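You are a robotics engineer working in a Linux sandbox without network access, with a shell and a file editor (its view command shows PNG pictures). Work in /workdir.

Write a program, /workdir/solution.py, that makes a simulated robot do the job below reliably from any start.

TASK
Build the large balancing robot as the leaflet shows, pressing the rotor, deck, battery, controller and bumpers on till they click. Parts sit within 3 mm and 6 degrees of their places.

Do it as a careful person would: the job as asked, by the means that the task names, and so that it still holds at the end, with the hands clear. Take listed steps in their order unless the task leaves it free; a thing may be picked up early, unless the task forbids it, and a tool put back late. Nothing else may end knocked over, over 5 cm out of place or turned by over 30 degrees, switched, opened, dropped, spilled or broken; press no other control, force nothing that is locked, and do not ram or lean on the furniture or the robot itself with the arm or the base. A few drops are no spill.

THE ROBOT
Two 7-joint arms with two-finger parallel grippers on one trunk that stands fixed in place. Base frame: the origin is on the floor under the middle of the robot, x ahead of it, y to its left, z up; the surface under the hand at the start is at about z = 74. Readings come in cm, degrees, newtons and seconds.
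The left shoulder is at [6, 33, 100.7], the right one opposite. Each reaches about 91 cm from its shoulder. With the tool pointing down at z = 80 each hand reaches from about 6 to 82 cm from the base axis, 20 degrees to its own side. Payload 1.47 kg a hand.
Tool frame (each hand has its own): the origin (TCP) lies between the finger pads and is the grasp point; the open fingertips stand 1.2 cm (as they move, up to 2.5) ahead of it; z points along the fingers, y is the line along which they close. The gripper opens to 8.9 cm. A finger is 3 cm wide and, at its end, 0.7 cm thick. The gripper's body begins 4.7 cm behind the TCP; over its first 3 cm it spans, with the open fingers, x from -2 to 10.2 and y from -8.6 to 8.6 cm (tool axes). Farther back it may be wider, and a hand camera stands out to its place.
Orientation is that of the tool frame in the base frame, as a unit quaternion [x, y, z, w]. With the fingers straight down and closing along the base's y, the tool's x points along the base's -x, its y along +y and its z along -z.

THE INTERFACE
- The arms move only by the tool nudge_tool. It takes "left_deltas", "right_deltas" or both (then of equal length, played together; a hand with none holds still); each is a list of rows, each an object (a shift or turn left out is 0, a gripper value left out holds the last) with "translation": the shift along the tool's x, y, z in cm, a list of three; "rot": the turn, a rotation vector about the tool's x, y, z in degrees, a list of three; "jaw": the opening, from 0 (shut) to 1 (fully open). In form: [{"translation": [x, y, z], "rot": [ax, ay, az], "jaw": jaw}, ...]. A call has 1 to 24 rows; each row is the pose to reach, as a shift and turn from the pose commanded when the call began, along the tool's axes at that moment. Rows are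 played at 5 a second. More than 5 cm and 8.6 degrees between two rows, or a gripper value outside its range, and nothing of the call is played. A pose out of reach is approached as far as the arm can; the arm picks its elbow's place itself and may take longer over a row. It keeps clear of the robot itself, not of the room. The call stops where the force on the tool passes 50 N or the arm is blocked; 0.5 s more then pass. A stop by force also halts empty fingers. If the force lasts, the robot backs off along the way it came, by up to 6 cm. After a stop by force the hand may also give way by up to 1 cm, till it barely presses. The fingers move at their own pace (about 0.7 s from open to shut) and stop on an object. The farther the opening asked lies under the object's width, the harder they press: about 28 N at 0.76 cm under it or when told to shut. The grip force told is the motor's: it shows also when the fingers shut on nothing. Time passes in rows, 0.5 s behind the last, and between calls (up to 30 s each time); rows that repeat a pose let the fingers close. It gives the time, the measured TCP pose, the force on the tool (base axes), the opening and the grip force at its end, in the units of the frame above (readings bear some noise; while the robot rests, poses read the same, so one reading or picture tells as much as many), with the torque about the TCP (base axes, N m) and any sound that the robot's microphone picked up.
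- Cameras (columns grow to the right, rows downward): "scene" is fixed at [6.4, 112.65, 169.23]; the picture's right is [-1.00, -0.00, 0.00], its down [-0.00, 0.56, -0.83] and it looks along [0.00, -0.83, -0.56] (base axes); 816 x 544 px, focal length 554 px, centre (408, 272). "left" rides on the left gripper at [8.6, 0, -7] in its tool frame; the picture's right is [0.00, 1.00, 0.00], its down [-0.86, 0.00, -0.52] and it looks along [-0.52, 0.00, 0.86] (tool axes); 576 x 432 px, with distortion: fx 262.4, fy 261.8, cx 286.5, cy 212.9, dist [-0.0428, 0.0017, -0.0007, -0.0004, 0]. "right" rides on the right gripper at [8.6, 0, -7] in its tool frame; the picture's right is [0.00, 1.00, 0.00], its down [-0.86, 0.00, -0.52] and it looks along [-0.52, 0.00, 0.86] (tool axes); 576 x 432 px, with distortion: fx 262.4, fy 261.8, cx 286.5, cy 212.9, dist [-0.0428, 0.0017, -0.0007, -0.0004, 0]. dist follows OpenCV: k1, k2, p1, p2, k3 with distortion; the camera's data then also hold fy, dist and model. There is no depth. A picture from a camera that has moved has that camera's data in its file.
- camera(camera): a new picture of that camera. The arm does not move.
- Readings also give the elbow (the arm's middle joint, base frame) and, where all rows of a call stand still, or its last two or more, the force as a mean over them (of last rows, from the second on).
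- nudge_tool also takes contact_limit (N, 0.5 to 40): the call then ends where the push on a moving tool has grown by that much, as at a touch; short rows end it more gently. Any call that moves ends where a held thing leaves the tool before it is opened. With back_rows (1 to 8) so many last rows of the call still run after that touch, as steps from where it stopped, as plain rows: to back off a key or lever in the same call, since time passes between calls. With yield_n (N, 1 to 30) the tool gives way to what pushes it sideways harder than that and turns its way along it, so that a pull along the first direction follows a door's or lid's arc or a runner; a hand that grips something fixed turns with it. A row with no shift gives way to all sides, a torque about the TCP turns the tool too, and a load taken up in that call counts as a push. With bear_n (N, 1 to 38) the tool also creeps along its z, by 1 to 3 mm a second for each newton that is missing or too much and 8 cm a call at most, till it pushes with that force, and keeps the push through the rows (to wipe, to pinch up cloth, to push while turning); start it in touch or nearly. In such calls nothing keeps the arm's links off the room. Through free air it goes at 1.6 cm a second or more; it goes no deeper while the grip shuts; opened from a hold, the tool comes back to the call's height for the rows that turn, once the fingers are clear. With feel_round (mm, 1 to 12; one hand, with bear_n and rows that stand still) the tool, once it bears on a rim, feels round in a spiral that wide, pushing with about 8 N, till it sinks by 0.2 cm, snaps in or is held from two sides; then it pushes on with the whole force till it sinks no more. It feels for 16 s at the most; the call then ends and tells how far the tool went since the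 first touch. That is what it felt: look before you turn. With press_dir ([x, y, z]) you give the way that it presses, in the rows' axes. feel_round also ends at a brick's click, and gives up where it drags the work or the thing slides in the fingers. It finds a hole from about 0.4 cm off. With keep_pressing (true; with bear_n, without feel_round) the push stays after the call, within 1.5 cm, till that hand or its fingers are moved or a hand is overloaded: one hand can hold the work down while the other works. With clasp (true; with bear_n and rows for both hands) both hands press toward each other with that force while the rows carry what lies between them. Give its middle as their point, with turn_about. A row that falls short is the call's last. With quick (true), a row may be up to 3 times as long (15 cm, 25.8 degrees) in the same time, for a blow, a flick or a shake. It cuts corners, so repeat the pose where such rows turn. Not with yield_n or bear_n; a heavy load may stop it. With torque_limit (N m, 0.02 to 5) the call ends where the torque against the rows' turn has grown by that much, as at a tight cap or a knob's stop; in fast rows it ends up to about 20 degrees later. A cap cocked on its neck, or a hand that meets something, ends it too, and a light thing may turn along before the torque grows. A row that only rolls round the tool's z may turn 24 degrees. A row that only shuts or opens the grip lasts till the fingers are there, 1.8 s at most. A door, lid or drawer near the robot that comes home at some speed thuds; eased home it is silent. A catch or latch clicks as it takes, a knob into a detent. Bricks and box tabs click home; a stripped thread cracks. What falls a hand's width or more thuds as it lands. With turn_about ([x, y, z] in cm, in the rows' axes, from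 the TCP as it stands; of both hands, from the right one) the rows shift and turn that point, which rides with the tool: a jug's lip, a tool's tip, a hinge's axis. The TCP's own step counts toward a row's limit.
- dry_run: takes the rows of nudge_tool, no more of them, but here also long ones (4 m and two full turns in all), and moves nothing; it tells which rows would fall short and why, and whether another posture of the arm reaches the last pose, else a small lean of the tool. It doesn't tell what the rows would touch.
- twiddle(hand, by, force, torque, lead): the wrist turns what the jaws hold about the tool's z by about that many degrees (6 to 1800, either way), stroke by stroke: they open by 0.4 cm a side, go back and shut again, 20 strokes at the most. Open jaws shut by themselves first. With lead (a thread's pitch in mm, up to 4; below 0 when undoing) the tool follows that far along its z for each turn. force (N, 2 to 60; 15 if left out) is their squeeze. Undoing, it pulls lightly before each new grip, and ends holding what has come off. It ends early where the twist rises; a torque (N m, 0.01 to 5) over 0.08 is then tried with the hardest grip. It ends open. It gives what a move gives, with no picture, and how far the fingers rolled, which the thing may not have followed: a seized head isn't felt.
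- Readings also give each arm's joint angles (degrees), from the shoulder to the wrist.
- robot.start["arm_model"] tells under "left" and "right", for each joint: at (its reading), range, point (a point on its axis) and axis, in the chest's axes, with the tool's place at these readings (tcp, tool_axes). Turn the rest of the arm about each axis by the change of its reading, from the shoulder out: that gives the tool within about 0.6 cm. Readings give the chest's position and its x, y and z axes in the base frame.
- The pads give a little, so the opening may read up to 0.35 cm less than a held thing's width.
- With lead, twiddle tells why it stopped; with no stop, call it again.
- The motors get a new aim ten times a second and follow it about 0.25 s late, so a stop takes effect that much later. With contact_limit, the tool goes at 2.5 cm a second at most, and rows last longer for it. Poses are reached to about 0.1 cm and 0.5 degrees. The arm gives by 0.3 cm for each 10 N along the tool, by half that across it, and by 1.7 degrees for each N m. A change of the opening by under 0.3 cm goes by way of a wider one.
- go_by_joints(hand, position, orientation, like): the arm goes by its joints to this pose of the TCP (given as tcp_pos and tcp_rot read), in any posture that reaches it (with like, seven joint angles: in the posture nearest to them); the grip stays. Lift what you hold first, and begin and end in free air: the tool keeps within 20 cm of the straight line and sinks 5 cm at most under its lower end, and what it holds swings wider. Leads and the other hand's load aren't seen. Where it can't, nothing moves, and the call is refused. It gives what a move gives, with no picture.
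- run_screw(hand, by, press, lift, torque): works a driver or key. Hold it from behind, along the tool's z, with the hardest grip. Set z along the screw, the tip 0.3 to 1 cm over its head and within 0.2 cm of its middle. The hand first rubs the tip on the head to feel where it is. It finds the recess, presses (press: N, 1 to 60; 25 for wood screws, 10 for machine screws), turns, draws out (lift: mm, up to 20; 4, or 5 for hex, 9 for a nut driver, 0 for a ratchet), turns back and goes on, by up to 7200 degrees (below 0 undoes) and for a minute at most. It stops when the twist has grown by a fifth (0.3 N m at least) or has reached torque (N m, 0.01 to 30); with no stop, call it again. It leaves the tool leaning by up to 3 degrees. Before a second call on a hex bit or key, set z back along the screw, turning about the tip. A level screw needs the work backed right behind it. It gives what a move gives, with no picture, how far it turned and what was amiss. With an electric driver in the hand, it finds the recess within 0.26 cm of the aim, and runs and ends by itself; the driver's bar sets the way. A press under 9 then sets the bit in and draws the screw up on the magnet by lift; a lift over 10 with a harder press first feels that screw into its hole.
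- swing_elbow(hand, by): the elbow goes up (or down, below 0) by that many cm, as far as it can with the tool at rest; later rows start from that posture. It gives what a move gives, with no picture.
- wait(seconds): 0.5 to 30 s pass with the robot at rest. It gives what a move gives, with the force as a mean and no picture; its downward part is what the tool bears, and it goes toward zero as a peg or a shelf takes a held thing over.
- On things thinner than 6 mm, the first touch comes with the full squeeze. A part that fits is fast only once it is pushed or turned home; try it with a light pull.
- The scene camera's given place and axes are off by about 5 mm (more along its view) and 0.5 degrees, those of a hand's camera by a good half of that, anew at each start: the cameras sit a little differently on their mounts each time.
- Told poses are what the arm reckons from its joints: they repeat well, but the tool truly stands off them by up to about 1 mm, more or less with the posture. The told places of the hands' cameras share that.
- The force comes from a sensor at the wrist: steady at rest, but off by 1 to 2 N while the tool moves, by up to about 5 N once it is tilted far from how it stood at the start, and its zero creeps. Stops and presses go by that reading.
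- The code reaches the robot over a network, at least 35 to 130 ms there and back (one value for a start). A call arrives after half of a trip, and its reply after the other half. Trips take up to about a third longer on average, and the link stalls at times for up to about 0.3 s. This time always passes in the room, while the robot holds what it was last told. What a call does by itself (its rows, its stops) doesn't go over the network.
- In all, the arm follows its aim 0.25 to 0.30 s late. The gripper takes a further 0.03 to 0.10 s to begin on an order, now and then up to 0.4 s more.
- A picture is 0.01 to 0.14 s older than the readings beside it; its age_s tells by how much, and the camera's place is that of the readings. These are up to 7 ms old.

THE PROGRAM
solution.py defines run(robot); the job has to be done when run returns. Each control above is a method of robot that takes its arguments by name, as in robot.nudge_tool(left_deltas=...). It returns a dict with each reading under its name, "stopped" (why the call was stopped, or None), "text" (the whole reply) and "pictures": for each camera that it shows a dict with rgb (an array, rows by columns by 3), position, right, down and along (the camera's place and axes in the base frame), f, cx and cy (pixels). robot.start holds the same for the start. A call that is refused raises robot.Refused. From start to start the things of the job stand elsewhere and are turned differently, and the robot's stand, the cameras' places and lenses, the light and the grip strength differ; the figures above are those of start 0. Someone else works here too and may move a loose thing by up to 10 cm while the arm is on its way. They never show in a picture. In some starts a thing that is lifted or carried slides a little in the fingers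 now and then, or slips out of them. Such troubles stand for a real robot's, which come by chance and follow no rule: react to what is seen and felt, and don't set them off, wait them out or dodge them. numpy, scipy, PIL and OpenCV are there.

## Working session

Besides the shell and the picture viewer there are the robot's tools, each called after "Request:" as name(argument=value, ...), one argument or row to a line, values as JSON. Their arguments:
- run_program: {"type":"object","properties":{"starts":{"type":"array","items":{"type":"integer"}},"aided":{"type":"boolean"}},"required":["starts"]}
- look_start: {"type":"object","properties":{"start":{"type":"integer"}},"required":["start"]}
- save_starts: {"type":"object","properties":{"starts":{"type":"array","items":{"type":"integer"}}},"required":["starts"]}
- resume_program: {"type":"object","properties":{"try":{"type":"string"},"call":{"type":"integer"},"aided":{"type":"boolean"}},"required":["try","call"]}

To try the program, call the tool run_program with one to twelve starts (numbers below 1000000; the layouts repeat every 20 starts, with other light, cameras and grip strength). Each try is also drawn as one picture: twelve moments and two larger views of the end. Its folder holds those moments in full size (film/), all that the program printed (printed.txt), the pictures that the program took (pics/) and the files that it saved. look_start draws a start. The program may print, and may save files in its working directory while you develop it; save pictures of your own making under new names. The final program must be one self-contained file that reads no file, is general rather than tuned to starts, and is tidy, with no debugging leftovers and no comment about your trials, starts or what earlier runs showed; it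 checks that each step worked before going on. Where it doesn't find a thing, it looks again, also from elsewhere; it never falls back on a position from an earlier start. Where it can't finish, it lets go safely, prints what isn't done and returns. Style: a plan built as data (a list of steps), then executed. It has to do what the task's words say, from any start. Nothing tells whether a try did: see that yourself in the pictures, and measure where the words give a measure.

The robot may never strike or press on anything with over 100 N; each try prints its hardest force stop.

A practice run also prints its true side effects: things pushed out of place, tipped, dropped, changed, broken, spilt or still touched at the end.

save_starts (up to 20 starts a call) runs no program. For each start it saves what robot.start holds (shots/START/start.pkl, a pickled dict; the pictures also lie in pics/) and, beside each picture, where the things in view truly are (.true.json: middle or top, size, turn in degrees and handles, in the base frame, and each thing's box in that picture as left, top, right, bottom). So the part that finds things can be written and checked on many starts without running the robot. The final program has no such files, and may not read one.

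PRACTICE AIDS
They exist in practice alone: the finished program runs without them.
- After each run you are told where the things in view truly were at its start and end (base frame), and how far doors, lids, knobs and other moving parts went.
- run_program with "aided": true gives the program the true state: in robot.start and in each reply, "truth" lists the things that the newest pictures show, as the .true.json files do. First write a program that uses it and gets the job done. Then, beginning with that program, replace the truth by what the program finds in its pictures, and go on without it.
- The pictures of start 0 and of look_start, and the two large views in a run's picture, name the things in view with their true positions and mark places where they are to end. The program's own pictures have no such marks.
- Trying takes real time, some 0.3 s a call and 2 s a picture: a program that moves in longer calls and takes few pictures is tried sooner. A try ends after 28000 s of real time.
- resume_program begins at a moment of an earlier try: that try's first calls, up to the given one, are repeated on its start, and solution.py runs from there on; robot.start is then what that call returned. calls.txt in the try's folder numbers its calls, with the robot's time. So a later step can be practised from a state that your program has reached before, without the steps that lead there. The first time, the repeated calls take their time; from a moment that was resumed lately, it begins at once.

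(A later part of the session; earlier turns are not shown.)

```bash
cd /workdir; cat src/a_geom.py src/b_models.py
```

```text
"""Builds the large balancing robot as its leaflet shows.

Every part is found and measured with the hand cameras, by fitting a model of it to the edges in
the pictures. The job is the list PLAN; each step is picked, aligned, pushed home and checked.
Lengths are in cm, angles in degrees and forces in newtons.
"""
import functools
import itertools
import re
from dataclasses import dataclass, replace

import cv2
import numpy as np
from scipy.ndimage import gaussian_filter1d
from scipy.spatial.transform import Rotation

TABLE_Z = 74.0
EPS = 1e-9


# ---------------------------------------------------------------- poses

def pose(x=0.0, y=0.0, z=0.0, yaw=0.0, pitch=0.0, roll=0.0):
    T = np.eye(4)
    T[:3, :3] = Rotation.from_euler('ZYX', [yaw, pitch, roll], degrees=True).as_matrix()
    T[:3, 3] = x, y, z
    return T


def twist(v):
    """The pose of a shift v[:3] and a rotation vector v[3:] (degrees)."""
    T = np.eye(4)
    T[:3, :3] = Rotation.from_rotvec(v[3:], degrees=True).as_matrix()
    T[:3, 3] = v[:3]
    return T


def untwist(T):
    return np.r_[T[:3, 3], Rotation.from_matrix(T[:3, :3]).as_rotvec(degrees=True)]


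def inv(T):
    out = np.eye(4)
    out[:3, :3] = T[:3, :3].T
    out[:3, 3] = -T[:3, :3].T @ T[:3, 3]
    return out


def apply(T, points):
    return np.asarray(points, float) @ T[:3, :3].T + T[:3, 3]


def yaw_of(T):
    return float(np.degrees(np.arctan2(T[1, 0], T[0, 0])))


def wrap(angle, period=360.0):
    return (angle + period / 2) % period - period / 2


def raised(T, dz):
    return pose(z=dz) @ T


def unit(v):
    return v / (np.linalg.norm(v, axis=-1, keepdims=True) + EPS)


# ---------------------------------------------------------------- solids

# name: (R, G, B) in a balanced picture, and the spread of log brightness, redness and blueness
COLOURS = {
    'table': ((75, 112, 88), (0.5, 0.08, 0.07)), 'white': ((168, 175, 167), (0.25, 0.07, 0.06)),
    'grey': ((122, 124, 116), (0.6, 0.08, 0.08)), 'steel': ((112, 115, 103), (0.5, 0.12, 0.12)),
    'black': ((32, 33, 29), (0.6, 0.13, 0.13)), 'brass': ((112, 90, 22), (0.8, 0.14, 0.35)),
    'orange': ((155, 90, 32), (0.6, 0.13, 0.25)), 'blue': ((36, 66, 108), (0.6, 0.25, 0.2)),
    'board': ((33, 82, 42), (0.5, 0.3, 0.18)), 'wood': ((115, 97, 64), (0.5, 0.08, 0.1)),
    'red': ((173, 55, 45), (0.5, 0.3, 0.2)), 'paper': ((160, 158, 136), (0.4, 0.07, 0.07)),
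    'unsure': ((0, 0, 0), (1, 1, 1)),
}
COLOUR_ID = {name: i for i, name in enumerate(COLOURS)}
PALETTE, SPREAD = (np.array(column, float) for column in zip(*COLOURS.values()))


class Solid:
    """A convex prism: an anticlockwise outline drawn up from z0 to z1, then moved by `frame`."""

    def __init__(self, outline, z0, z1, colour, frame=np.eye(4)):
        outline = np.asarray(outline, float)
        low = np.c_[outline, np.full(len(outline), z0)]
        high = np.c_[outline, np.full(len(outline), z1)]
        along = np.roll(low, -1, 0) - low
        normals = np.r_[unit(np.cross(along, [0, 0, 1])), [[0, 0, -1], [0, 0, 1]]]
        self.normals = normals @ frame[:3, :3].T
        self.offsets = np.sum(self.normals * apply(frame, np.r_[low, low[:1], high[:1]]), 1)
        low, high = apply(frame, low), apply(frame, high)
        self.edges = [*zip(low, np.roll(low, -1, 0)), *zip(high, np.roll(high, -1, 0)),
                      *zip(low, high)]
        self.corners = np.r_[low, high]
        self.centre = self.corners.mean(0)
        self.radius = np.linalg.norm(self.corners - self.centre, axis=1).max()
        self.colour = COLOUR_ID[colour]

    def hit(self, origin, rays):
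        """How far along each ray the solid is met (inf where it is missed)."""
        slope = rays @ self.normals.T
        gap = self.offsets - self.normals @ origin
        t = gap / np.where(np.abs(slope) < EPS, EPS, slope)
        enter = np.where(slope < 0, t, -np.inf).max(1)
        leave = np.where(slope >= 0, t, np.inf).min(1)
        return np.where((enter < leave) & (enter > 0), enter, np.inf)

    def distance(self, points):
        """A lower bound of each point's distance from the solid."""
        return (points @ self.normals.T - self.offsets).max(1)


def box(x, y, size_x, size_y, z0, z1, colour, frame=np.eye(4)):
    corners = np.array([[-1, -1], [1, -1], [1, 1], [-1, 1]]) * [size_x / 2, size_y / 2]
    return Solid(corners + [x, y], z0, z1, colour, frame)


def disc(x, y, diameter, z0, z1, colour, frame=np.eye(4)):
    sides = 10 if diameter < 1 else 20 if diameter < 4 else 36
    angles = np.arange(sides) * 2 * np.pi / sides
    radius = diameter / (1 + np.cos(np.pi / sides))
    return Solid(radius * np.c_[np.cos(angles), np.sin(angles)] + [x, y], z0, z1, colour, frame)


class Shape:
    """A union of solids, with points spread along their edges."""

    def __init__(self, solids, spacing=0.15):
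        self.solids = solids
        points, tangents = [], []
        for a, b in itertools.chain(*(solid.edges for solid in solids)):
            count = int(round(np.linalg.norm(b - a) / spacing))
            points += [a + (b - a) * (k + 0.5) / count for k in range(count)]
            tangents += [unit(b - a)] * count
        self.points, self.tangents = np.array(points), np.array(tangents)
        self.spacing = spacing
        self.corners = np.concatenate([solid.corners for solid in solids])
        self.outline = np.r_[self.corners, self.points[::max(1, int(0.6 / spacing))]]
        self.centres = np.array([solid.centre for solid in solids])
        self.radii = np.array([solid.radius for solid in solids])


@dataclass(eq=False)
class Thing:
    kind: str
    shape: Shape
    pose: np.ndarray
    base: 'Thing' = None     # the rack or floor plate that it stands on

    def outline(self):
        return apply(self.pose, self.shape.outline)


def move(things, change):
    for thing in things:
        thing.pose = twist(untwist(change @ thing.pose))


def gap(a, b):
    """The room between two things, or a lower bound of it; below 0 where they overlap."""
    room = 5.0
    for one, other in ((a, b), (b, a)):
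        points = apply(inv(other.pose) @ one.pose, one.shape.outline)
        low, high = other.shape.corners.min(0), other.shape.corners.max(0)
        points = points[np.all((points > low - room) & (points < high + room), 1)]
        if len(points):
            room = min(room, *(solid.distance(points).min() for solid in other.shape.solids))
    return room


def cast(things, origin, rays):
    """Distance and colour of what each unit ray meets first; the table lies behind all."""
    depth = np.full(len(rays), np.inf)
    colour = np.full(len(rays), COLOUR_ID['table'])
    for thing in things:
        start, local = apply(inv(thing.pose), origin), rays @ thing.pose[:3, :3]
        towards = thing.shape.centres - start
        squared = np.sum(towards ** 2, 1) - thing.shape.radii ** 2
        near = local @ towards.T > np.where(squared > 0, np.sqrt(np.abs(squared)), -np.inf)
        for k in np.flatnonzero(near.any(0)):
            solid, rows = thing.shape.solids[k], np.flatnonzero(near[:, k])
            t = solid.hit(start, local[rows])
            closer = t < depth[rows]
            depth[rows[closer]], colour[rows[closer]] = t[closer], solid.colour
    return depth, colour


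# ---------------------------------------------------------------- the parts

SIDE = 14.6
ROD_AT = 6.5
CORNERS = [(-ROD_AT, -ROD_AT), (ROD_AT, -ROD_AT), (ROD_AT, ROD_AT), (-ROD_AT, ROD_AT)]
STANDOFFS = [(-1.4, 4.1), (1.4, 4.1), (-2.0, -3.9), (2.0, -3.9)]
FLOOR_TOP = 1.58
POST_LENGTH = 12.1
UPRIGHT = pose(z=POST_LENGTH / 2, roll=90)


def crossed_frame(side, bar, brace, hub, z0, z1, colour, frame=np.eye(4)):
    """A square frame with two diagonal braces and a square hub."""
    bars = [box(0, (side - bar) / 2, side, bar, z0, z1, colour, frame @ pose(yaw=yaw))
            for yaw in (0, 90, 180, 270)]
    braces = [box(0, 0, (side - bar) * 2 ** 0.5, brace, z0, z1, colour, frame @ pose(yaw=yaw))
              for yaw in (45, -45)]
    return bars + braces + [box(0, 0, hub, hub, z0, z1, colour, frame)]


def walls(x, y, size_x, size_y, thickness, z0, z1, colour):
    return [solid for s in (-0.5, 0.5) for solid in (
        box(x + s * (size_x - thickness), y, thickness, size_y, z0, z1, colour),
        box(x, y + s * (size_y - thickness), size_x, thickness, z0, z1, colour))]


def floor_solids():
    top = FLOOR_TOP
    solids = [box(0, 0, SIDE, SIDE, top - 0.06, top, 'white'), box(0, 0, SIDE - 0.1, SIDE - 0.1, 1.35, top - 0.06, 'table'),
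              box(0, 7.06, 10.4, 0.52, top - 0.05, top + 0.01, 'blue'),
              box(7.06, 0, 0.52, 10.4, top - 0.05, top + 0.01, 'blue'),
              disc(0, 0, 3.58, top, 2.4, 'black'), disc(0, 0, 0.5, 2.4, 4.0, 'unsure')]
    for x, y in CORNERS:
        solids += [disc(x, y, 2.2, 0, 1.35, 'unsure'), disc(x, y, 0.5, top, 15.0, 'unsure'),
                   box(x, y, 1.7, 1.7, top - 0.01, top + 0.02, 'unsure')]
    for x, y in STANDOFFS:
        solids += [disc(x, y, 0.6, top, 4.8, 'brass'), disc(x, y, 0.4, 4.8, 5.6, 'unsure')]
    return solids


def deck_solids():
    return [box(0, 0, 5.62, 9.15, 0, 0.4, 'orange'), *walls(0, 1.95, 3.95, 2.55, 0.2, 0.4, 1.55, 'orange'),
            box(0, 1.95, 1.9, 0.7, 0.39, 0.45, 'black'), box(0, -1.22, 2.57, 0.88, 0.4, 1.25, 'black'),
            box(0, -2.73, 3.78, 0.88, 0.4, 1.25, 'black')]


def controller_solids():
    return [box(0, 0, 4.2, 2.6, 0.85, 1.02, 'board'), box(0, 0.75, 2.1, 0.48, 0, 0.85, 'black'),
            box(0, -0.75, 3.38, 0.48, 0, 0.85, 'black'), box(-0.75, 0, 1.9, 1.08, 1.02, 1.35, 'grey'),
            disc(1.2, 0, 0.8, 1.02, 2.02, 'black')]


def post_solids():
    return [box(0, 0, 0.8, 0.8, 0, POST_LENGTH, 'black')] + [
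        box(x, y, 0.57, 0.57, 0, POST_LENGTH, 'black') for x in (-0.5, 0.5) for y in (-0.5, 0.5)]


def face_solids(colour):
    return crossed_frame(POST_LENGTH - 0.02, 1.2, 1.4, 3.6, -0.15, 0.15, colour, UPRIGHT)


SHAPES = {
    'floor': Shape(floor_solids()),
    'rotor': Shape([disc(0, 0, 7.57, 0, 0.45, 'brass'), disc(0, 0, 2.0, 0.45, 1.47, 'brass'),
                    disc(0, 0, 0.52, 1.46, 1.48, 'black')]),
    'deck': Shape(deck_solids()),
    'battery': Shape([box(0, 0, 3.3, 1.95, 0, 6.3, 'black')]),
    'controller': Shape(controller_solids(), 0.1),
    'post': Shape(post_solids()),
    'drive face': Shape(face_solids('blue') + [disc(0, 0, 7.55, 1.05, 1.48, 'brass', UPRIGHT),
                                               disc(0, 0, 3.5, 0.15, 1.05, 'black', UPRIGHT)]),
    'plain face': Shape(face_solids('steel')),
    'top': Shape(crossed_frame(SIDE, 1.62, 1.42, 3.63, 0.27, 0.3, 'grey')
                 + [disc(0, 0, 2.5, 0.3, 1.62, 'black'), disc(0, 0, 1.55, 1.62, 1.82, 'red')]),
    'bumper': Shape([disc(0, 0, 2.19, 0, 1.0, 'grey'), disc(0, 0, 1.98, 1.0, 1.22, 'grey'),
                     disc(0, 0, 1.2, 1.22, 1.42, 'grey')], 0.1),
    'post rack': Shape([box(0, 0, 4.95, 18.0, 0, 1.4, 'wood')]),
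    'face rack': Shape([box(0, 0, 13.2, 21.0, 0, 1.2, 'wood')]),
    'leaflet': Shape([box(0, 14.85, 42, 29.7, -0.3, 0, 'paper', pose(z=0.3, roll=60))], 0.4),
    'shoulder': Shape([disc(0, 0, 15, 0, 34, 'unsure')], 1.0),
}
RACKED = {
    'post rack': [('post', pose(0, y, 1.4)) for y in (-6.9, -2.3, 2.3, 6.9)],
    'face rack': [('plain face', pose(0, -8.4, 1.2)), ('plain face', pose(0, -2.8, 1.2)),
                  ('drive face', pose(0, 2.8, 1.2)), ('drive face', pose(0, 8.4, 1.2))],
}


def unpacked(kind):
    """A thing of this kind, facing the robot, and what stands in it."""
    first = Thing(kind, SHAPES[kind], pose(z=TABLE_Z, yaw=-90))
    return [first] + [Thing(part, SHAPES[part], first.pose @ T, first) for part, T in RACKED.get(kind, [])]


def tip_reach(width):
    """How far the fingertips stand ahead of the TCP: the fingers swing on 5.5 cm links."""
    return float(np.sqrt(5.5 ** 2 - (width / 2 - 0.94) ** 2) - 3.0)


@functools.cache
def hand_mask(width, margin=0.12):
    """What of the gripper hides things from its camera at this opening, in the tool frame."""
    tip = tip_reach(width)
    solids = [box(0.6, 0, 5.6, 10.6, -9, -4.55, 'unsure')]
    for side in (-1, 1):
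        solids += [box(0, side * (width / 2 + 0.3), 3 + 2 * margin, 0.6 + 2 * margin, tip - 3.7, tip + margin, 'unsure'),
                   box(0, side * (width / 2 + 0.7), 2.6, 1.5, tip - 5, tip - 0.8, 'unsure'),
                   box(0, side * (width / 4 + 3.2), 3.0, 6.4, -5, tip - 3.4, 'unsure')]
    return Shape(solids, 2.0)


@functools.cache
def hand_body(width):
    """The room that the gripper and its camera take at this opening, drawn on far up the arm."""
    solids = [box(0, 0, 7.2, 10.8, -30, -4.7, 'unsure'), box(7.3, 0, 7.8, 3.0, -30, -6.1, 'unsure'),
              box(-4.6, 0, 3.0, 3.2, -30, -7.9, 'unsure')]
    for yaw in (0, 180):
        frame = pose(yaw=yaw) @ pose(y=width / 2, z=tip_reach(width), yaw=90, roll=-90)
        solids += [Solid([(0, 0), (0.6, 0), (1.2, 1), (1.2, 3.4), (0, 3.4)], -1.5, 1.5, 'unsure', frame),
                   Solid([(0, 3.4), (1.6, 3.4), (5.2, 5.6), (5.2, 30), (0, 30)], -1.5, 1.5, 'unsure', frame)]
    return Shape(solids, 0.6)
```

```bash
cd /workdir; cat src/c_vision.py src/d_find.py
```

```text
# ---------------------------------------------------------------- pictures and model fitting

CAMERA_MOUNT = pose(8.6, 0, -7) @ pose(pitch=-31.14) @ pose(yaw=90)


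def balanced(rgb):
    """The picture with brightness and colour cast taken out, judged by the green table."""
    image = rgb.astype(np.float32)
    pixels = cv2.resize(image, None, fx=0.25, fy=0.25, interpolation=cv2.INTER_AREA).reshape(-1, 3)
    r, g, b = pixels.T
    green = (g > 1.15 * r) & (g > 0.98 * b) & (g > 45)
    if green.sum() < 200:
        return image
    return image * (PALETTE[COLOUR_ID['table']] / np.median(pixels[green], 0)).astype(np.float32)


class View:
    """A hand camera's picture. `mount` corrects where the camera is told to be."""

    def __init__(self, picture, tcp, mount, fingers):
        self.image = balanced(picture['rgb'])
        u, _, vt = np.linalg.svd(np.array([picture[k] for k in ('right', 'down', 'along')], float).T)
        self.tool = np.eye(4)
        self.tool[:3, :3], self.tool[:3, 3] = u @ vt @ CAMERA_MOUNT[:3, :3].T, tcp
        self.told = self.tool @ CAMERA_MOUNT
        self.mount, self.pose = mount, self.told @ mount
        self.focal = np.array([picture['f'], picture['fy']])
        self.middle = np.array([picture['cx'], picture['cy']])
        self.dist = np.array(picture['dist'], float)
        self.fingers, self.others = fingers, []

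    def project(self, points):
        """Pixels of points in the base frame; far outside for what the lens cannot see."""
        local = apply(inv(self.pose), points)
        x, y = (local[:, :2] / np.maximum(local[:, 2:], 0.5)).T
        k1, k2, p1, p2 = self.dist[:4]
        r2 = x * x + y * y
        gain = 1 + k1 * r2 + k2 * r2 * r2
        bent = np.c_[x * gain + 2 * p1 * x * y + p2 * (r2 + 2 * x * x),
                     y * gain + p1 * (r2 + 2 * y * y) + 2 * p2 * x * y]
        return np.where(((local[:, 2] > 0.5) & (r2 < 4))[:, None], bent * self.focal + self.middle, -99)

    def inside(self, pixels, margin=0):
        height, width = self.image.shape[:2]
        return np.all((pixels >= margin) & (pixels <= [width - 1 - margin, height - 1 - margin]), -1)

    def sample(self, pixels, image=None):
        return cv2.remap(self.image if image is None else image, pixels.astype(np.float32), None,
                         cv2.INTER_LINEAR, borderMode=cv2.BORDER_REPLICATE)

    def rays(self, pixels):
        (fx, fy), (cx, cy) = self.focal, self.middle
        flat = cv2.undistortPoints(pixels.reshape(-1, 1, 2).astype(float),
                                   np.array([[fx, 0, cx], [0, fy, cy], [0, 0, 1]]), self.dist)[:, 0]
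        return unit(np.c_[flat, np.ones(len(flat))] @ self.pose[:3, :3].T)

    def occluders(self, scene):
        own = Thing('hand', self.fingers, self.pose @ inv(self.mount) @ inv(CAMERA_MOUNT))
        return [*scene, own, *self.others]


def colour_axes():
    """For each pair of colours, the weights on R, G and B that tell them apart despite shading."""
    axes = np.zeros((len(PALETTE), len(PALETTE), 3))
    for (i, a), (j, b) in itertools.permutations(enumerate(PALETTE), 2):
        spread = 8.0 ** 2 * np.eye(3) + 0.15 ** 2 * (np.outer(a, a) + np.outer(b, b))
        weights = np.linalg.solve(spread, b - a)
        axes[i, j] = weights / (weights @ (b - a))
    return axes


COLOUR_AXES = colour_axes()


class Edges:
    """The edges of a thing that a view should show: where its colour meets another."""

    def __init__(self, view, thing, scene):
        self.view, self.thing = view, thing
        eye = view.pose[:3, 3]
        points = apply(thing.pose, thing.shape.points)
        keep = np.flatnonzero(view.inside(view.project(points), 6))
        self.local = np.zeros((0, 3))
        if not len(keep):
            return
        pixel = np.median(np.linalg.norm(points[keep] - eye, axis=1)) / view.focal[0]
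        keep = keep[::max(1, int(2.5 * pixel / thing.shape.spacing))]
        depth = np.linalg.norm(points[keep] - eye, axis=1)
        rays = (points[keep] - eye) / depth[:, None]
        across = np.cross(thing.shape.tangents[keep] @ thing.pose[:3, :3].T, rays)
        things = view.occluders([thing, *(other for other in scene if other is not thing)])
        rows = np.flatnonzero((cast(things, eye, rays)[0] > depth - 0.04)
                              & (np.linalg.norm(across, axis=1) > 0.15))
        across = unit(across[rows]) / view.focal[0]
        beside = np.concatenate([unit(rays[rows] + k * across) for k in (-1.6, -0.1, 0.1, 1.6)])
        far_a, a, b, far_b = cast(things, eye, beside)[1].reshape(4, -1)
        good = (a != b) & (a == far_a) & (b == far_b) & (np.maximum(a, b) != COLOUR_ID['unsure'])
        self.local = thing.shape.points[keep[rows[good]]]
        self.tangents = thing.shape.tangents[keep[rows[good]]]
        self.colours = a[good], b[good]

    def __len__(self):
        return len(self.local)

    def measure(self, reach):
        """Looks up to `reach` pixels to either side of each edge point for the edge.

        Gives the points, how many pixels each moves across its edge per cm of shift, the pixels
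        by which the edge was found off, and how clear it was (0 to 1).
        """
        view, T = self.view, self.thing.pose
        points, tangents = apply(T, self.local), self.tangents @ T[:3, :3].T
        pixels = view.project(points)
        jacobian = np.stack([view.project(points + d) - pixels for d in 0.01 * np.eye(3)], 2) * 100
        along = unit(np.einsum('nij,nj->ni', jacobian, tangents))
        normal = np.c_[-along[:, 1], along[:, 0]]
        across = np.einsum('nij,nj->ni', jacobian, np.cross(tangents, points - view.pose[:3, 3]))
        normal *= np.sign(np.sum(normal * across, 1))[:, None]
        steps = np.arange(-reach - 3, reach + 3.1, 0.5)
        lines = pixels[:, None] + steps[None, :, None] * normal[:, None]
        profile = sum(view.sample(lines + k * along[:, None]) for k in (-1, 0, 1)) / 3
        signal = np.einsum('nsc,nc->ns', profile, COLOUR_AXES[self.colours])
        slope = 2 * gaussian_filter1d(signal, 1.6, axis=1, order=1, mode='nearest')
        left, mid, right = slope[:, 5:-7], slope[:, 6:-6], slope[:, 7:-5]
        merit = np.where((mid >= left) & (mid > right), np.minimum(mid, 0.2), 0)
        merit = merit * (1 - 0.5 * (steps[6:-6] / reach) ** 2)
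        rows, best = np.arange(len(points)), merit.argmax(1)
        left, mid, right = left[rows, best], mid[rows, best], right[rows, best]
        bend = np.minimum(left - 2 * mid + right, -EPS)
        offset = steps[6 + best] + np.clip(0.25 * (left - right) / bend, -0.5, 0.5)
        clear = np.clip((mid - 0.04) / 0.1, 0, 1) * (merit[rows, best] > 0) * view.inside(pixels, 2)
        return points, np.einsum('ni,nij->nj', normal, jacobian), offset, clear

    def found(self):
        """How many of the edge points the picture bears out."""
        if not len(self):
            return 0.0
        _, _, offset, clear = self.measure(3)
        return float(np.sum((clear > 0.2) * np.exp(-(offset / 1.2) ** 2)))


def twist_columns(frame, points, gradient):
    """Pixels that edge points move per cm and degree of a twist in `frame`."""
    turn = np.radians(np.cross(points - frame[:3, 3], gradient))
    return np.c_[gradient @ frame[:3, :3], turn @ frame[:3, :3]]


def robust_solve(A, offset, clear, sigma, drift, scale):
    """The step that best explains the offsets, given how far each unknown may drift in all."""
    step = np.zeros(len(sigma))
    for width in (2 * scale, scale, scale, scale, scale):
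        weight = clear / (1 + ((offset - A @ step) / width) ** 2) ** 2
        H = A.T @ (A * weight[:, None]) + np.diag(sigma ** -2.0)
        step = np.linalg.solve(H, A.T @ (weight * offset) - drift / sigma ** 2)
    return step


def fit(things, views, scene, sigma, reaches=(8, 4, 2, 2), frame=None):
    """Moves the things, as one, to where the views show them; gives the share of edges that fit.

    `sigma` is how far they may be off along and about each axis of `frame` (the first thing's).
    """
    sigma = np.asarray(sigma, float)
    start = frame = things[0].pose if frame is None else frame
    for reach in reaches:
        seen = [edges for view in views for thing in things if len(edges := Edges(view, thing, scene))]
        if sum(map(len, seen)) < 8:
            return 0.0
        for _ in range(2):
            points, gradient, offset, clear = map(np.concatenate, zip(*(e.measure(reach) for e in seen)))
            step = robust_solve(twist_columns(frame, points, gradient), offset, clear, sigma,
                                untwist(inv(start) @ frame), 0.5 * reach)
            move(things, frame @ twist(step) @ inv(frame))
            frame = frame @ twist(step)
    return sum(edges.found() for edges in seen) / sum(map(len, seen))


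def calibrate(views, things, scene, mount, reaches=(6, 4, 3, 2, 2)):
    """Fits how the camera sits on its hand, together with the things that lie on the table."""
    sigma = np.array([0.3] * 3 + [0.3] * 3 + [2, 2, 0.01, 0.02, 0.02, 5] * len(things)
                     + [0.01] * 3 * len(views))
    first_slip = 6 + 6 * len(things)
    slips = np.zeros((len(views), 3))
    starts = [thing.pose for thing in things]
    for reach in reaches:
        blocks = []
        for (v, view), (k, thing) in itertools.product(enumerate(views), enumerate(things)):
            edges = Edges(view, thing, scene)
            if len(edges):
                points, gradient, offset, clear = edges.measure(reach)
                A = np.zeros((len(points), len(sigma)))
                A[:, :6] = -twist_columns(view.pose, points, gradient)
                A[:, 6 + 6 * k:12 + 6 * k] = twist_columns(thing.pose, points, gradient)
                A[:, first_slip + 3 * v:first_slip + 3 * v + 3] = -gradient
                blocks.append((A, offset, clear))
        drift = np.concatenate([untwist(mount), *(untwist(inv(start) @ thing.pose)
                                                  for start, thing in zip(starts, things)), *slips])
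        step = robust_solve(*map(np.concatenate, zip(*blocks)), sigma, drift, 0.5 * reach)
        mount = mount @ twist(step[:6])
        slips += step[first_slip:].reshape(-1, 3)
        for k, thing in enumerate(things):
            thing.pose = thing.pose @ twist(step[6 + 6 * k:12 + 6 * k])
        for view, slip in zip(views, slips):
            view.mount, view.pose = mount, pose(*slip) @ view.told @ mount
    return mount



# ---------------------------------------------------------------- finding things on the table

CELL = 0.35
GRID = np.stack(np.meshgrid(np.arange(14, 92, CELL), np.arange(-66, 76, CELL), indexing='ij'), -1)
ON_TABLE = (1.0, 1.0, 0.01, 0.02, 0.02, 8.0)


def tones(rgb):
    """Log brightness, redness and blueness."""
    r, g, b = np.moveaxis(np.log(np.maximum(rgb, 0) + 12), -1, 0)
    return np.stack([(r + g + b) / 3, r - g, b - g], -1)


def likeness(rgb, colour):
    """How much each pixel looks like a colour of the palette, from 0 to 1."""
    return np.exp(-0.5 * np.sum(((tones(rgb) - tones(PALETTE[colour])) / SPREAD[colour]) ** 2, -1))


def ground(thing):
    """The place on the table under a thing."""
    return pose(*thing.pose[:2, 3], TABLE_Z)


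def cells_of(points):
    return np.round((points[:, :2] - GRID[0, 0]) / CELL).astype(np.int32)


def covered(points, margin=0.0):
    """The cells of the grid that lie within the convex hull of these points, or near it."""
    outside = np.ones(GRID.shape[:2], np.uint8)
    cv2.fillConvexPoly(outside, cv2.convexHull(np.fliplr(cells_of(points)).copy()), 0)
    return cv2.distanceTransform(outside, cv2.DIST_L2, 3) * CELL <= margin


def sketch(things):
    """The things from above, with cuts through them and a ring of table: spots by colour and height."""
    centre = ground(things[0])[:3, 3]
    corners = np.concatenate([apply(thing.pose, thing.shape.corners) for thing in things]) - centre
    xs, ys = (np.arange(corners[:, k].min() - 1.5, corners[:, k].max() + 1.5, CELL / 2) for k in (0, 1))
    spots = np.stack(np.meshgrid(xs, ys, indexing='ij'), -1)
    rays = unit(np.c_[spots.reshape(-1, 2), np.full(spots.size // 2, -1e4)])
    depth, colour = (a.reshape(spots.shape[:2]) for a in cast(things, centre + [0, 0, 1e4], rays))
    height = np.where(np.isfinite(depth), 1e4 + depth * rays[:, 2].reshape(depth.shape), 0).round()
    apart = cv2.distanceTransform((colour == COLOUR_ID['table']).astype(np.uint8), cv2.DIST_L2, 3) * CELL / 2
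    usable = ((apart == 0) & (height <= 15)) | ((apart > 0.4) & (apart < 1.4))
    marks = [np.c_[spots[usable], height[usable], colour[usable]]]
    for thing, z in itertools.product(things, (1, 7)):
        points = np.c_[spots[height > z + 2], np.full(np.sum(height > z + 2), z)]
        for solid in thing.shape.solids:
            cut = points[solid.distance(apply(inv(thing.pose), points + centre)) < 0]
            marks.append(np.c_[cut, np.full(len(cut), solid.colour)])
    marks = np.concatenate(marks)
    layers = {}
    for c in set(marks[:, 3].astype(int)) - {COLOUR_ID['unsure']}:
        chosen = marks[marks[:, 3] == c]
        if len(chosen) > 0.2 * np.sqrt(colour.size):
            for z in np.unique(chosen[:, 2]):
                layers[c, z] = chosen[chosen[:, 2] == z, :2], 1 / len(chosen)
    return layers


class Survey:
    """Several views laid over one another on level planes above the table."""

    def __init__(self, views):
        self.views = views
        self.maps, self.planes = {}, {}
        self.open = []
        for view in views:
            height, width = view.image.shape[:2]
            pixels = np.stack(np.meshgrid(np.arange(2, width, 4), np.arange(2, height, 4)), -1)
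            depth = cast(view.occluders([]), view.pose[:3, 3], view.rays(pixels))[0]
            free = cv2.erode(np.isinf(depth).reshape(pixels.shape[:2]).astype(np.float32), np.ones((3, 3)))
            self.open.append(cv2.resize(free, (width, height)))

    def plane(self, height):
        if height not in self.planes:
            grid = np.dstack([GRID, np.full(GRID.shape[:2], TABLE_Z + height)])
            self.planes[height] = []
            for view, free in zip(self.views, self.open):
                pixels = view.project(grid.reshape(-1, 3)).reshape(GRID.shape)
                nearness = (40 / np.linalg.norm(grid - view.pose[:3, 3], axis=-1)) ** 4
                weight = view.sample(pixels, free) * view.inside(pixels) * nearness
                self.planes[height].append((view.sample(pixels), weight.astype(np.float32)))
        return self.planes[height]

    def map(self, colour, height):
        if (colour, height) not in self.maps:
            plane = self.plane(height)
            total = sum(likeness(rgb, colour) * weight for rgb, weight in plane)
            self.maps[colour, height] = np.float32(total / (sum(weight for _, weight in plane) + 0.01))
        return self.maps[colour, height]

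    def table(self):
        """The cells of the grid that lie on the table."""
        green = cv2.erode(np.uint8(self.map(COLOUR_ID['table'], 0) > 0.4), np.ones((5, 5)))
        _, labels, stats, _ = cv2.connectedComponentsWithStats(green)
        large = 1 + np.flatnonzero(stats[1:, cv2.CC_STAT_AREA] * CELL ** 2 > 100)
        return covered(GRID[np.isin(labels, large)])

    def matches(self, things, turns, allowed, count):
        """The best places for the things by their colours, as (score, change of pose)."""
        layers = sketch(things)
        radius = max(np.linalg.norm(spots, axis=1).max() for spots, _ in layers.values())
        half = int(radius / CELL) + 1
        colours = {colour for colour, _ in layers}
        best, best_yaw = np.zeros((2, *GRID.shape[:2]))
        for yaw in np.arange(-turns / 2, turns / 2, min(15, 45 / radius)):
            shares = dict.fromkeys(colours, 0)
            for (colour, height), (spots, weight) in layers.items():
                kernel = np.zeros((2 * half + 1,) * 2, np.float32)
                cells = np.round(spots @ pose(yaw=yaw)[:2, :2].T / CELL).astype(int) + half
                np.add.at(kernel, tuple(cells.T), weight)
                shares[colour] += cv2.filter2D(self.map(colour, height), -1, kernel,
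                                               borderType=cv2.BORDER_CONSTANT)
            score = np.prod([np.maximum(share, 0) + 0.01 for share in shares.values()], 0) ** (1 / len(colours))
            best_yaw[score > best] = yaw
            best = np.maximum(best, score)
        peaks = np.argwhere((best == cv2.dilate(best, np.ones((7, 7)))) & (best > 0.1) & allowed)
        peaks = peaks[np.argsort(-best[tuple(peaks.T)])[:count]]
        return [(best[i, j], pose(*GRID[i, j], TABLE_Z, best_yaw[i, j]) @ inv(ground(things[0])))
                for i, j in peaks]
```

```bash
cd /workdir; cat src/e_arm.py src/f_plan.py src/g_bench.py
```

```text
# ---------------------------------------------------------------- the arms

SHOULDERS = {'left': np.array([6.0, 33.0, 100.7]), 'right': np.array([6.0, -33.0, 100.7])}
WRIST_BEHIND, WRIST_ASIDE, ARM_SPAN = 24.7, 7.6, 63.3
ROLL_RANGE = 155.0
FULL_WIDTH = 8.88
DOWN = pose(pitch=180)


class Setback(Exception):
    """A move did not work out; `thing` has to be found anew before the next try."""

    def __init__(self, reason, thing=None):
        super().__init__(reason)
        self.thing = thing


def tool_pose(x, y, z, yaw, lean=0.0):
    """Fingers down. At yaw 0 the camera is on the robot's side; `lean` lifts the fingers from it."""
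    return pose(x, y, z, yaw) @ pose(pitch=-lean) @ DOWN


def tool_yaw(T):
    return float(np.degrees(np.arctan2(-T[0, 1], T[1, 1])))


def at_height(T, z):
    return raised(T, z - T[2, 3])


def line(start, end, step):
    """A straight path in rows of at most `step` cm and 8 degrees, with a half step at each end."""
    change = untwist(inv(start) @ end)
    count = max(np.linalg.norm(change[:3]) / step, np.linalg.norm(change[3:]) / 8.0)
    steps = np.r_[0.5, np.ones(int(np.ceil(count)) - 1), 0.5] if count > 0.5 else np.ones(1)
    return [start @ twist(change * share) for share in np.cumsum(steps) / steps.sum()]


class Arm:
    """One arm with its gripper and camera."""

    def __init__(self, robot, name):
        self.robot, self.name = robot, name
        self.shoulder = SHOULDERS[name]
        self.mount = np.eye(4)
        self.clicks, self.refused = 0, []
        self.load = self.hold = self.held_width = None
        self.read(robot.start)

    def read(self, reply):
        self.pose = np.eye(4)
        self.pose[:3, :3] = Rotation.from_quat(reply[self.name + '_tcp_rot']).as_matrix()
        self.pose[:3, 3] = reply[self.name + '_tcp_pos']
        self.width = reply[self.name + '_width']
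        self.stopped = reply['stopped']
        self.clicks += bool(re.search('heard:.*(snap|click)', reply['text']))
        if self.load:
            self.load.pose = self.pose @ self.hold
            if self.width < self.held_width / 2:
                load, self.load = self.load, None
                raise Setback(f'the {load.kind} left the fingers', load)

    def look(self):
        picture = self.robot.camera(camera=self.name)['pictures'][self.name]
        return View(picture, self.pose[:3, 3], self.mount, hand_mask(round(self.width, 1)))

    def hand(self, T=None, width=None):
        """The hand as a thing in the way, where it is or at T."""
        return Thing('hand', hand_body(round(self.width if width is None else width, 1)),
                     self.pose if T is None else T)

    def distance(self, xy):
        return np.linalg.norm(xy - self.shoulder[:2], axis=-1)

    def bearing(self, T):
        dx, dy = T[:2, 3] - self.shoulder[:2]
        return float(np.degrees(np.arctan2(dy, dx)))

    def roll(self, T):
        """The last joint's turn from the middle of its range, with the elbow upright."""
        return wrap(tool_yaw(T) - self.bearing(T) - 180)

    def rolled(self, x, y, z, roll):
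        return tool_pose(x, y, z, self.bearing(pose(x, y)) + roll + 180)

    def stretch(self, T):
        """Distance from the shoulder to the wrist with the tool at T."""
        towards = T[:3, 3] - WRIST_BEHIND * T[:3, 2] - self.shoulder
        along = towards @ T[:3, 2]
        return float(np.hypot(along, np.linalg.norm(towards - along * T[:3, 2]) - WRIST_ASIDE))

    def reaches(self, T):
        refused = any(np.linalg.norm(T[:2, 3] - other[:2, 3]) < 3 and np.abs(T[:3, :3] - other[:3, :3]).max() < 0.4
                      for other in self.refused)
        return 13 < self.stretch(T) <= ARM_SPAN and abs(self.roll(T)) <= ROLL_RANGE and not refused

    def way(self, T):
        """Points of the arc round the shoulder along which the joints take the tool to T."""
        angles = np.radians(np.linspace(self.bearing(self.pose), self.bearing(T), 30))
        radii = np.linspace(self.distance(self.pose[:2, 3]), self.distance(T[:2, 3]), 30)
        return self.shoulder[:2] + radii[:, None] * np.c_[np.cos(angles), np.sin(angles)]

    def play(self, poses, width=None, **options):
        """One call that takes the tool through these poses."""
        rows = []
        for T in poses:
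            step = untwist(inv(self.pose) @ T)
            rows.append({'translation': step[:3].tolist(), 'rot': step[3:].tolist()})
            if width is not None:
                rows[-1]['jaw'] = float(np.clip(width / FULL_WIDTH, 0, 1))
        self.read(self.robot.nudge_tool(**{self.name + '_deltas': rows}, **options))

    def go(self, T, step=4.0, limit=None):
        """Goes straight to T; False if the tool was stopped, or met a force of `limit`."""
        options = {} if limit is None else {'contact_limit': limit}
        for _ in range(10):
            rows = line(self.pose, T, step)
            self.play(rows[:24], **options)
            if self.stopped or len(rows) <= 24:
                break
        return not self.stopped

    def lower(self, z, step, limit):
        return self.go(at_height(self.pose, z), step, limit)

    def grip(self, width):
        self.play([self.pose] * 3, width)

    def swing(self, T):
        """Goes to T by the joints, with the elbow upright."""
        side = -float(np.sign(self.shoulder[1]))
        for _ in range(2):
            try:
                self.read(self.robot.go_by_joints(
                    hand=self.name, position=T[:3, 3].tolist(),
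                    orientation=Rotation.from_matrix(T[:3, :3]).as_quat().tolist(),
                    like=[side * self.bearing(T), 0, 0, 110, 0, 70, -side * self.roll(T)]))
            except self.robot.Refused:
                self.refused.append(T)
                break
            if np.linalg.norm(self.pose[:3, 3] - T[:3, 3]) < 1:
                return
        raise Setback(f'the {self.name} arm did not get where it was sent')

    def settle(self, T, tip):
        """Brings a point of the tool frame as near to its place at T as the arm's steps allow."""
        self.go(T, 1.0)
        for _ in range(5):
            off = apply(T, tip) - apply(self.pose, tip)
            if np.abs(untwist(T @ inv(self.pose))[3:]).max() > 0.4:
                self.play([T])
            elif np.abs(off[:2]).max() > 0.058:
                self.play([pose(*0.7 * off) @ self.pose])
            else:
                break


# ---------------------------------------------------------------- the plan

@dataclass(frozen=True)
class Handling:
    """How a kind of part is gripped, in its own frame, and how it goes onto the assembly."""
    spot: tuple            # x and y of the grip, and the height of the fingertips
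    widths: dict           # its width between the fingers, by the tool's yaw
    turns: int             # the yaw after which it looks the same again
    entry: float = 0.0     # how far above its seat it first meets the assembly
    clicks: bool = False
    edge_on: bool = False  # the camera of the hand that holds it sees only its edge


ROUND = 15


def all_round(width):
    return dict.fromkeys(range(0, 360, ROUND), width)


HANDLING = {
    'floor': Handling((0, 0, FLOOR_TOP + 0.1), {90: 3.58, 270: 3.58}, 360),
    'rotor': Handling((0, 0, 0.55), all_round(2.0), ROUND, 1.35, clicks=True),
    'deck': Handling((0, 1.6, 0.5), {90: 3.95, 270: 3.95}, 360, 1.2, clicks=True),
    'battery': Handling((0, 0, 3.6), {0: 2.0, 90: 3.4, 180: 2.0, 270: 3.4}, 180, 1.1, clicks=True),
    'controller': Handling((0, 0, 0.3), {90: 4.2, 270: 4.2}, 360, 0.65, clicks=True),
    'post': Handling((0, 0, 9.3), dict.fromkeys((0, 90, 180, 270), 1.6), 90, 13.45),
    'drive face': Handling((0, 0, 9.8), {0: 0.3, 180: 0.3}, 360, 12.1, edge_on=True),
    'plain face': Handling((0, 0, 9.8), {0: 0.3, 180: 0.3}, 180, 12.1, edge_on=True),
    'top': Handling((0, 0, 0.42), all_round(2.5), 90, 1.35),
    'bumper': Handling((0, 0, 0.15), all_round(2.19), ROUND, 1.05, clicks=True),
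}


@dataclass(frozen=True)
class Step:
    """A part and its seat in the frame of the floor plate, whose front is towards -y."""
    kind: str
    seat: np.ndarray


DECK_Z, TOP_Z = 4.8, FLOOR_TOP + POST_LENGTH
PLAN = [
    Step('rotor', pose(0, 0, 2.68)),
    Step('deck', pose(0, 0.04, DECK_Z)),
    Step('battery', pose(0, 2.0, DECK_Z + 0.5)),
    Step('controller', pose(0, -1.94, DECK_Z + 0.62)),
    *(Step('post', pose(x, y, FLOOR_TOP)) for x, y in CORNERS),
    Step('drive face', pose(0, ROD_AT, FLOOR_TOP)),
    Step('drive face', pose(ROD_AT, 0, FLOOR_TOP, -90)),
    Step('plain face', pose(0, -ROD_AT, FLOOR_TOP)),
    Step('plain face', pose(-ROD_AT, 0, FLOOR_TOP, 90)),
    Step('top', pose(0, 0, TOP_Z)),
    *(Step('bumper', pose(x, y, TOP_Z + 0.3)) for x, y in CORNERS),
]


# ---------------------------------------------------------------- keeping track of the table

CLEAR_Z = TABLE_Z + 16.5
SURVEY_SPOTS = {'right': (47, -24), 'left': (46, 30)}
LANDMARKS = ['floor', 'top', 'deck', 'rotor']
OTHER_THINGS = ['face rack', 'post rack', 'leaflet', 'battery', 'controller'] + 4 * ['bumper']
SEARCH_TURNS = {'leaflet': 90, 'post rack': 180, 'top': 90, 'battery': 180, 'rotor': ROUND, 'bumper': ROUND}
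LOOK_ALIKE = {'floor': (0, 90, 180, 270), 'deck': (0, 180), 'controller': (0, 180)}


class Unfinished(Exception):
    """The job cannot go on."""


def level(things):
    """Stands things that rest on one another back on the table."""
    T = things[0].pose
    move(things, pose(*T[:2, 3], TABLE_Z, yaw_of(T)) @ inv(T))


def best_fit(things, changes, views, others, sigma, reaches):
    """Fits the things after each of these (weight, change of pose), and keeps the best fit."""
    results = []
    for weight, change in changes:
        trial = [replace(thing, pose=change @ thing.pose) for thing in things]
        share = fit(trial, views, others + trial, sigma, reaches)
        results.append((weight * share, share, trial))
    _, share, trial = max(results, key=lambda result: result[0], default=(0, 0, things))
    return share, [thing.pose for thing in trial]


def turned(thing):
    """The changes of pose after which a thing looks nearly the same, with equal weights."""
    return [(1, thing.pose @ pose(yaw=yaw) @ inv(thing.pose)) for yaw in LOOK_ALIKE.get(thing.kind, (0,))]


class Bench:
    """The two arms, and what is known of the things on the table."""

    def __init__(self, robot):
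        self.robot = robot
        self.arms = [Arm(robot, name) for name in SURVEY_SPOTS]
        self.scene, self.table, self.floor = [], None, None

    def other(self, arm):
        return self.arms[arm is self.arms[0]]

    def group(self, thing):
        """A thing and what stands on it."""
        return [thing] + [part for part in self.scene if part.base is thing]

    def without(self, *things):
        return [thing for thing in self.scene if thing not in things]

    def passing_height(self, way, load, hold):
        """The TCP's height at which the hand and its load clear all that stands along a way."""
        reach = np.array([[5, 0, 2.5]]) if load is None else apply(hold, load.shape.corners)
        radius, hang = np.hypot(*reach[:, :2].T).max(), max(2.5, reach[:, 2].max())
        points = np.concatenate([[[*way[0], TABLE_Z]]] + [thing.outline() for thing in self.without(load)])
        apart = np.min([np.linalg.norm(points[:, :2] - xy, axis=1) for xy in way], 0)
        return max(points[apart < radius + 3, 2].max() + hang + 1, points[apart < 14, 2].max() - 3)

    def carry(self, arm, T):
        """Takes the tool up, and across to above T, high enough to clear everything."""
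        hang = 2.5 if arm.load is None else arm.pose[2, 3] - arm.load.outline()[:, 2].min()
        height = max(CLEAR_Z + hang, self.passing_height(arm.way(T), arm.load, arm.hold))
        if arm.pose[2, 3] < height - 0.5:
            arm.go(at_height(arm.pose, height))
        arm.swing(at_height(T, max(height, T[2, 3])))

    def park(self, arm):
        T = arm.rolled(32, 52 * np.sign(arm.shoulder[1]), 106, 0)
        if np.linalg.norm(T[:3, 3] - arm.pose[:3, 3]) > 1:
            self.carry(arm, T)

    def travel(self, arm, T):
        self.park(self.other(arm))
        self.carry(arm, T)

    def look_round(self, arm, xy, z):
        """Four views from above a spot, or from as near to it as the arm gets at its ease."""
        x, y = arm.shoulder[:2] + unit(xy - arm.shoulder[:2]) * np.clip(arm.distance(xy), 30, 56)
        self.park(self.other(arm))
        if arm.width < FULL_WIDTH - 0.5:
            arm.grip(FULL_WIDTH)
        views = []
        for roll in np.array([135, 45, -45, -135]) * (1 if arm.roll(arm.pose) > 0 else -1):
            self.carry(arm, arm.rolled(x, y, z, roll))
            views.append(arm.look())
        return views

    def overview(self, height):
        return [view for arm in self.arms if not arm.load
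                for view in self.look_round(arm, np.array(SURVEY_SPOTS[arm.name], float), height)]

    def find(self, things, survey):
        """Moves the things, as one, to where the survey shows them; False if it shows them nowhere."""
        others = self.without(*things)
        allowed = self.table.copy()
        for other in others:
            if other.pose[2, 3] < TABLE_Z + 0.5:
                allowed &= ~covered(other.outline(), 0.5)
        matches = survey.matches(things, SEARCH_TURNS.get(things[0].kind, 360), allowed, 8)
        changes = matches[1:] + [(score, change @ turn) for score, change in matches[:1]
                                 for _, turn in turned(things[0])]
        share, poses = best_fit(things, changes, survey.views, others, ON_TABLE, (4, 2, 2))
        if share > 0.25:
            for thing, T in zip(things, poses):
                thing.pose = T
        return share > 0.25

    def collect(self, kinds, views):
        """Adds a thing of each kind to the scene, looking again from elsewhere for any not seen."""
        survey = Survey(views)
        if self.table is None:
            self.table = survey.table()
        for kind in kinds:
            things = unpacked(kind)
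            if not self.find(things, survey):
                survey = Survey(self.overview(100))
                if not self.find(things, survey):
                    raise Unfinished(f'no {kind} is to be seen')
            self.scene += things

    def survey(self):
        """Finds everything on the table, and measures on the way how the cameras are mounted."""
        views = self.overview(107)
        self.collect(LANDMARKS, views)
        self.floor, landmarks = self.scene[0], self.scene[:]
        for arm in self.arms[::-1]:
            mark = min(landmarks[:2], key=lambda thing: arm.distance(thing.pose[:2, 3]))
            near = self.look_round(arm, mark.pose[:2, 3], 101)
            mount = calibrate(near, landmarks, self.scene, arm.mount)
            for view in views:
                if view.mount is arm.mount:
                    view.mount, view.pose = mount, view.told @ mount
            views, arm.mount = views + near, mount
        self.collect(OTHER_THINGS, views)

    def find_again(self, thing):
        """Looks for a thing that is not where it was: first round that place, then everywhere."""
        arm = min((arm for arm in self.arms if not arm.load), key=lambda arm: arm.distance(thing.pose[:2, 3]))
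        for look in (lambda: self.look_round(arm, thing.pose[:2, 3], 103), lambda: self.overview(107)):
            survey = Survey(look())
            if thing.base and self.find(self.group(thing.base), survey):
                if fit([thing], survey.views, self.scene, (0.3, 0.3, 0.05, 1, 1, 3), (4, 2, 2)) > 0.3:
                    return
            things = self.group(thing)
            level(things)
            if self.find(things, survey):
                thing.base = None
                return
        raise Unfinished(f'the {thing.kind} is not to be found again')
```

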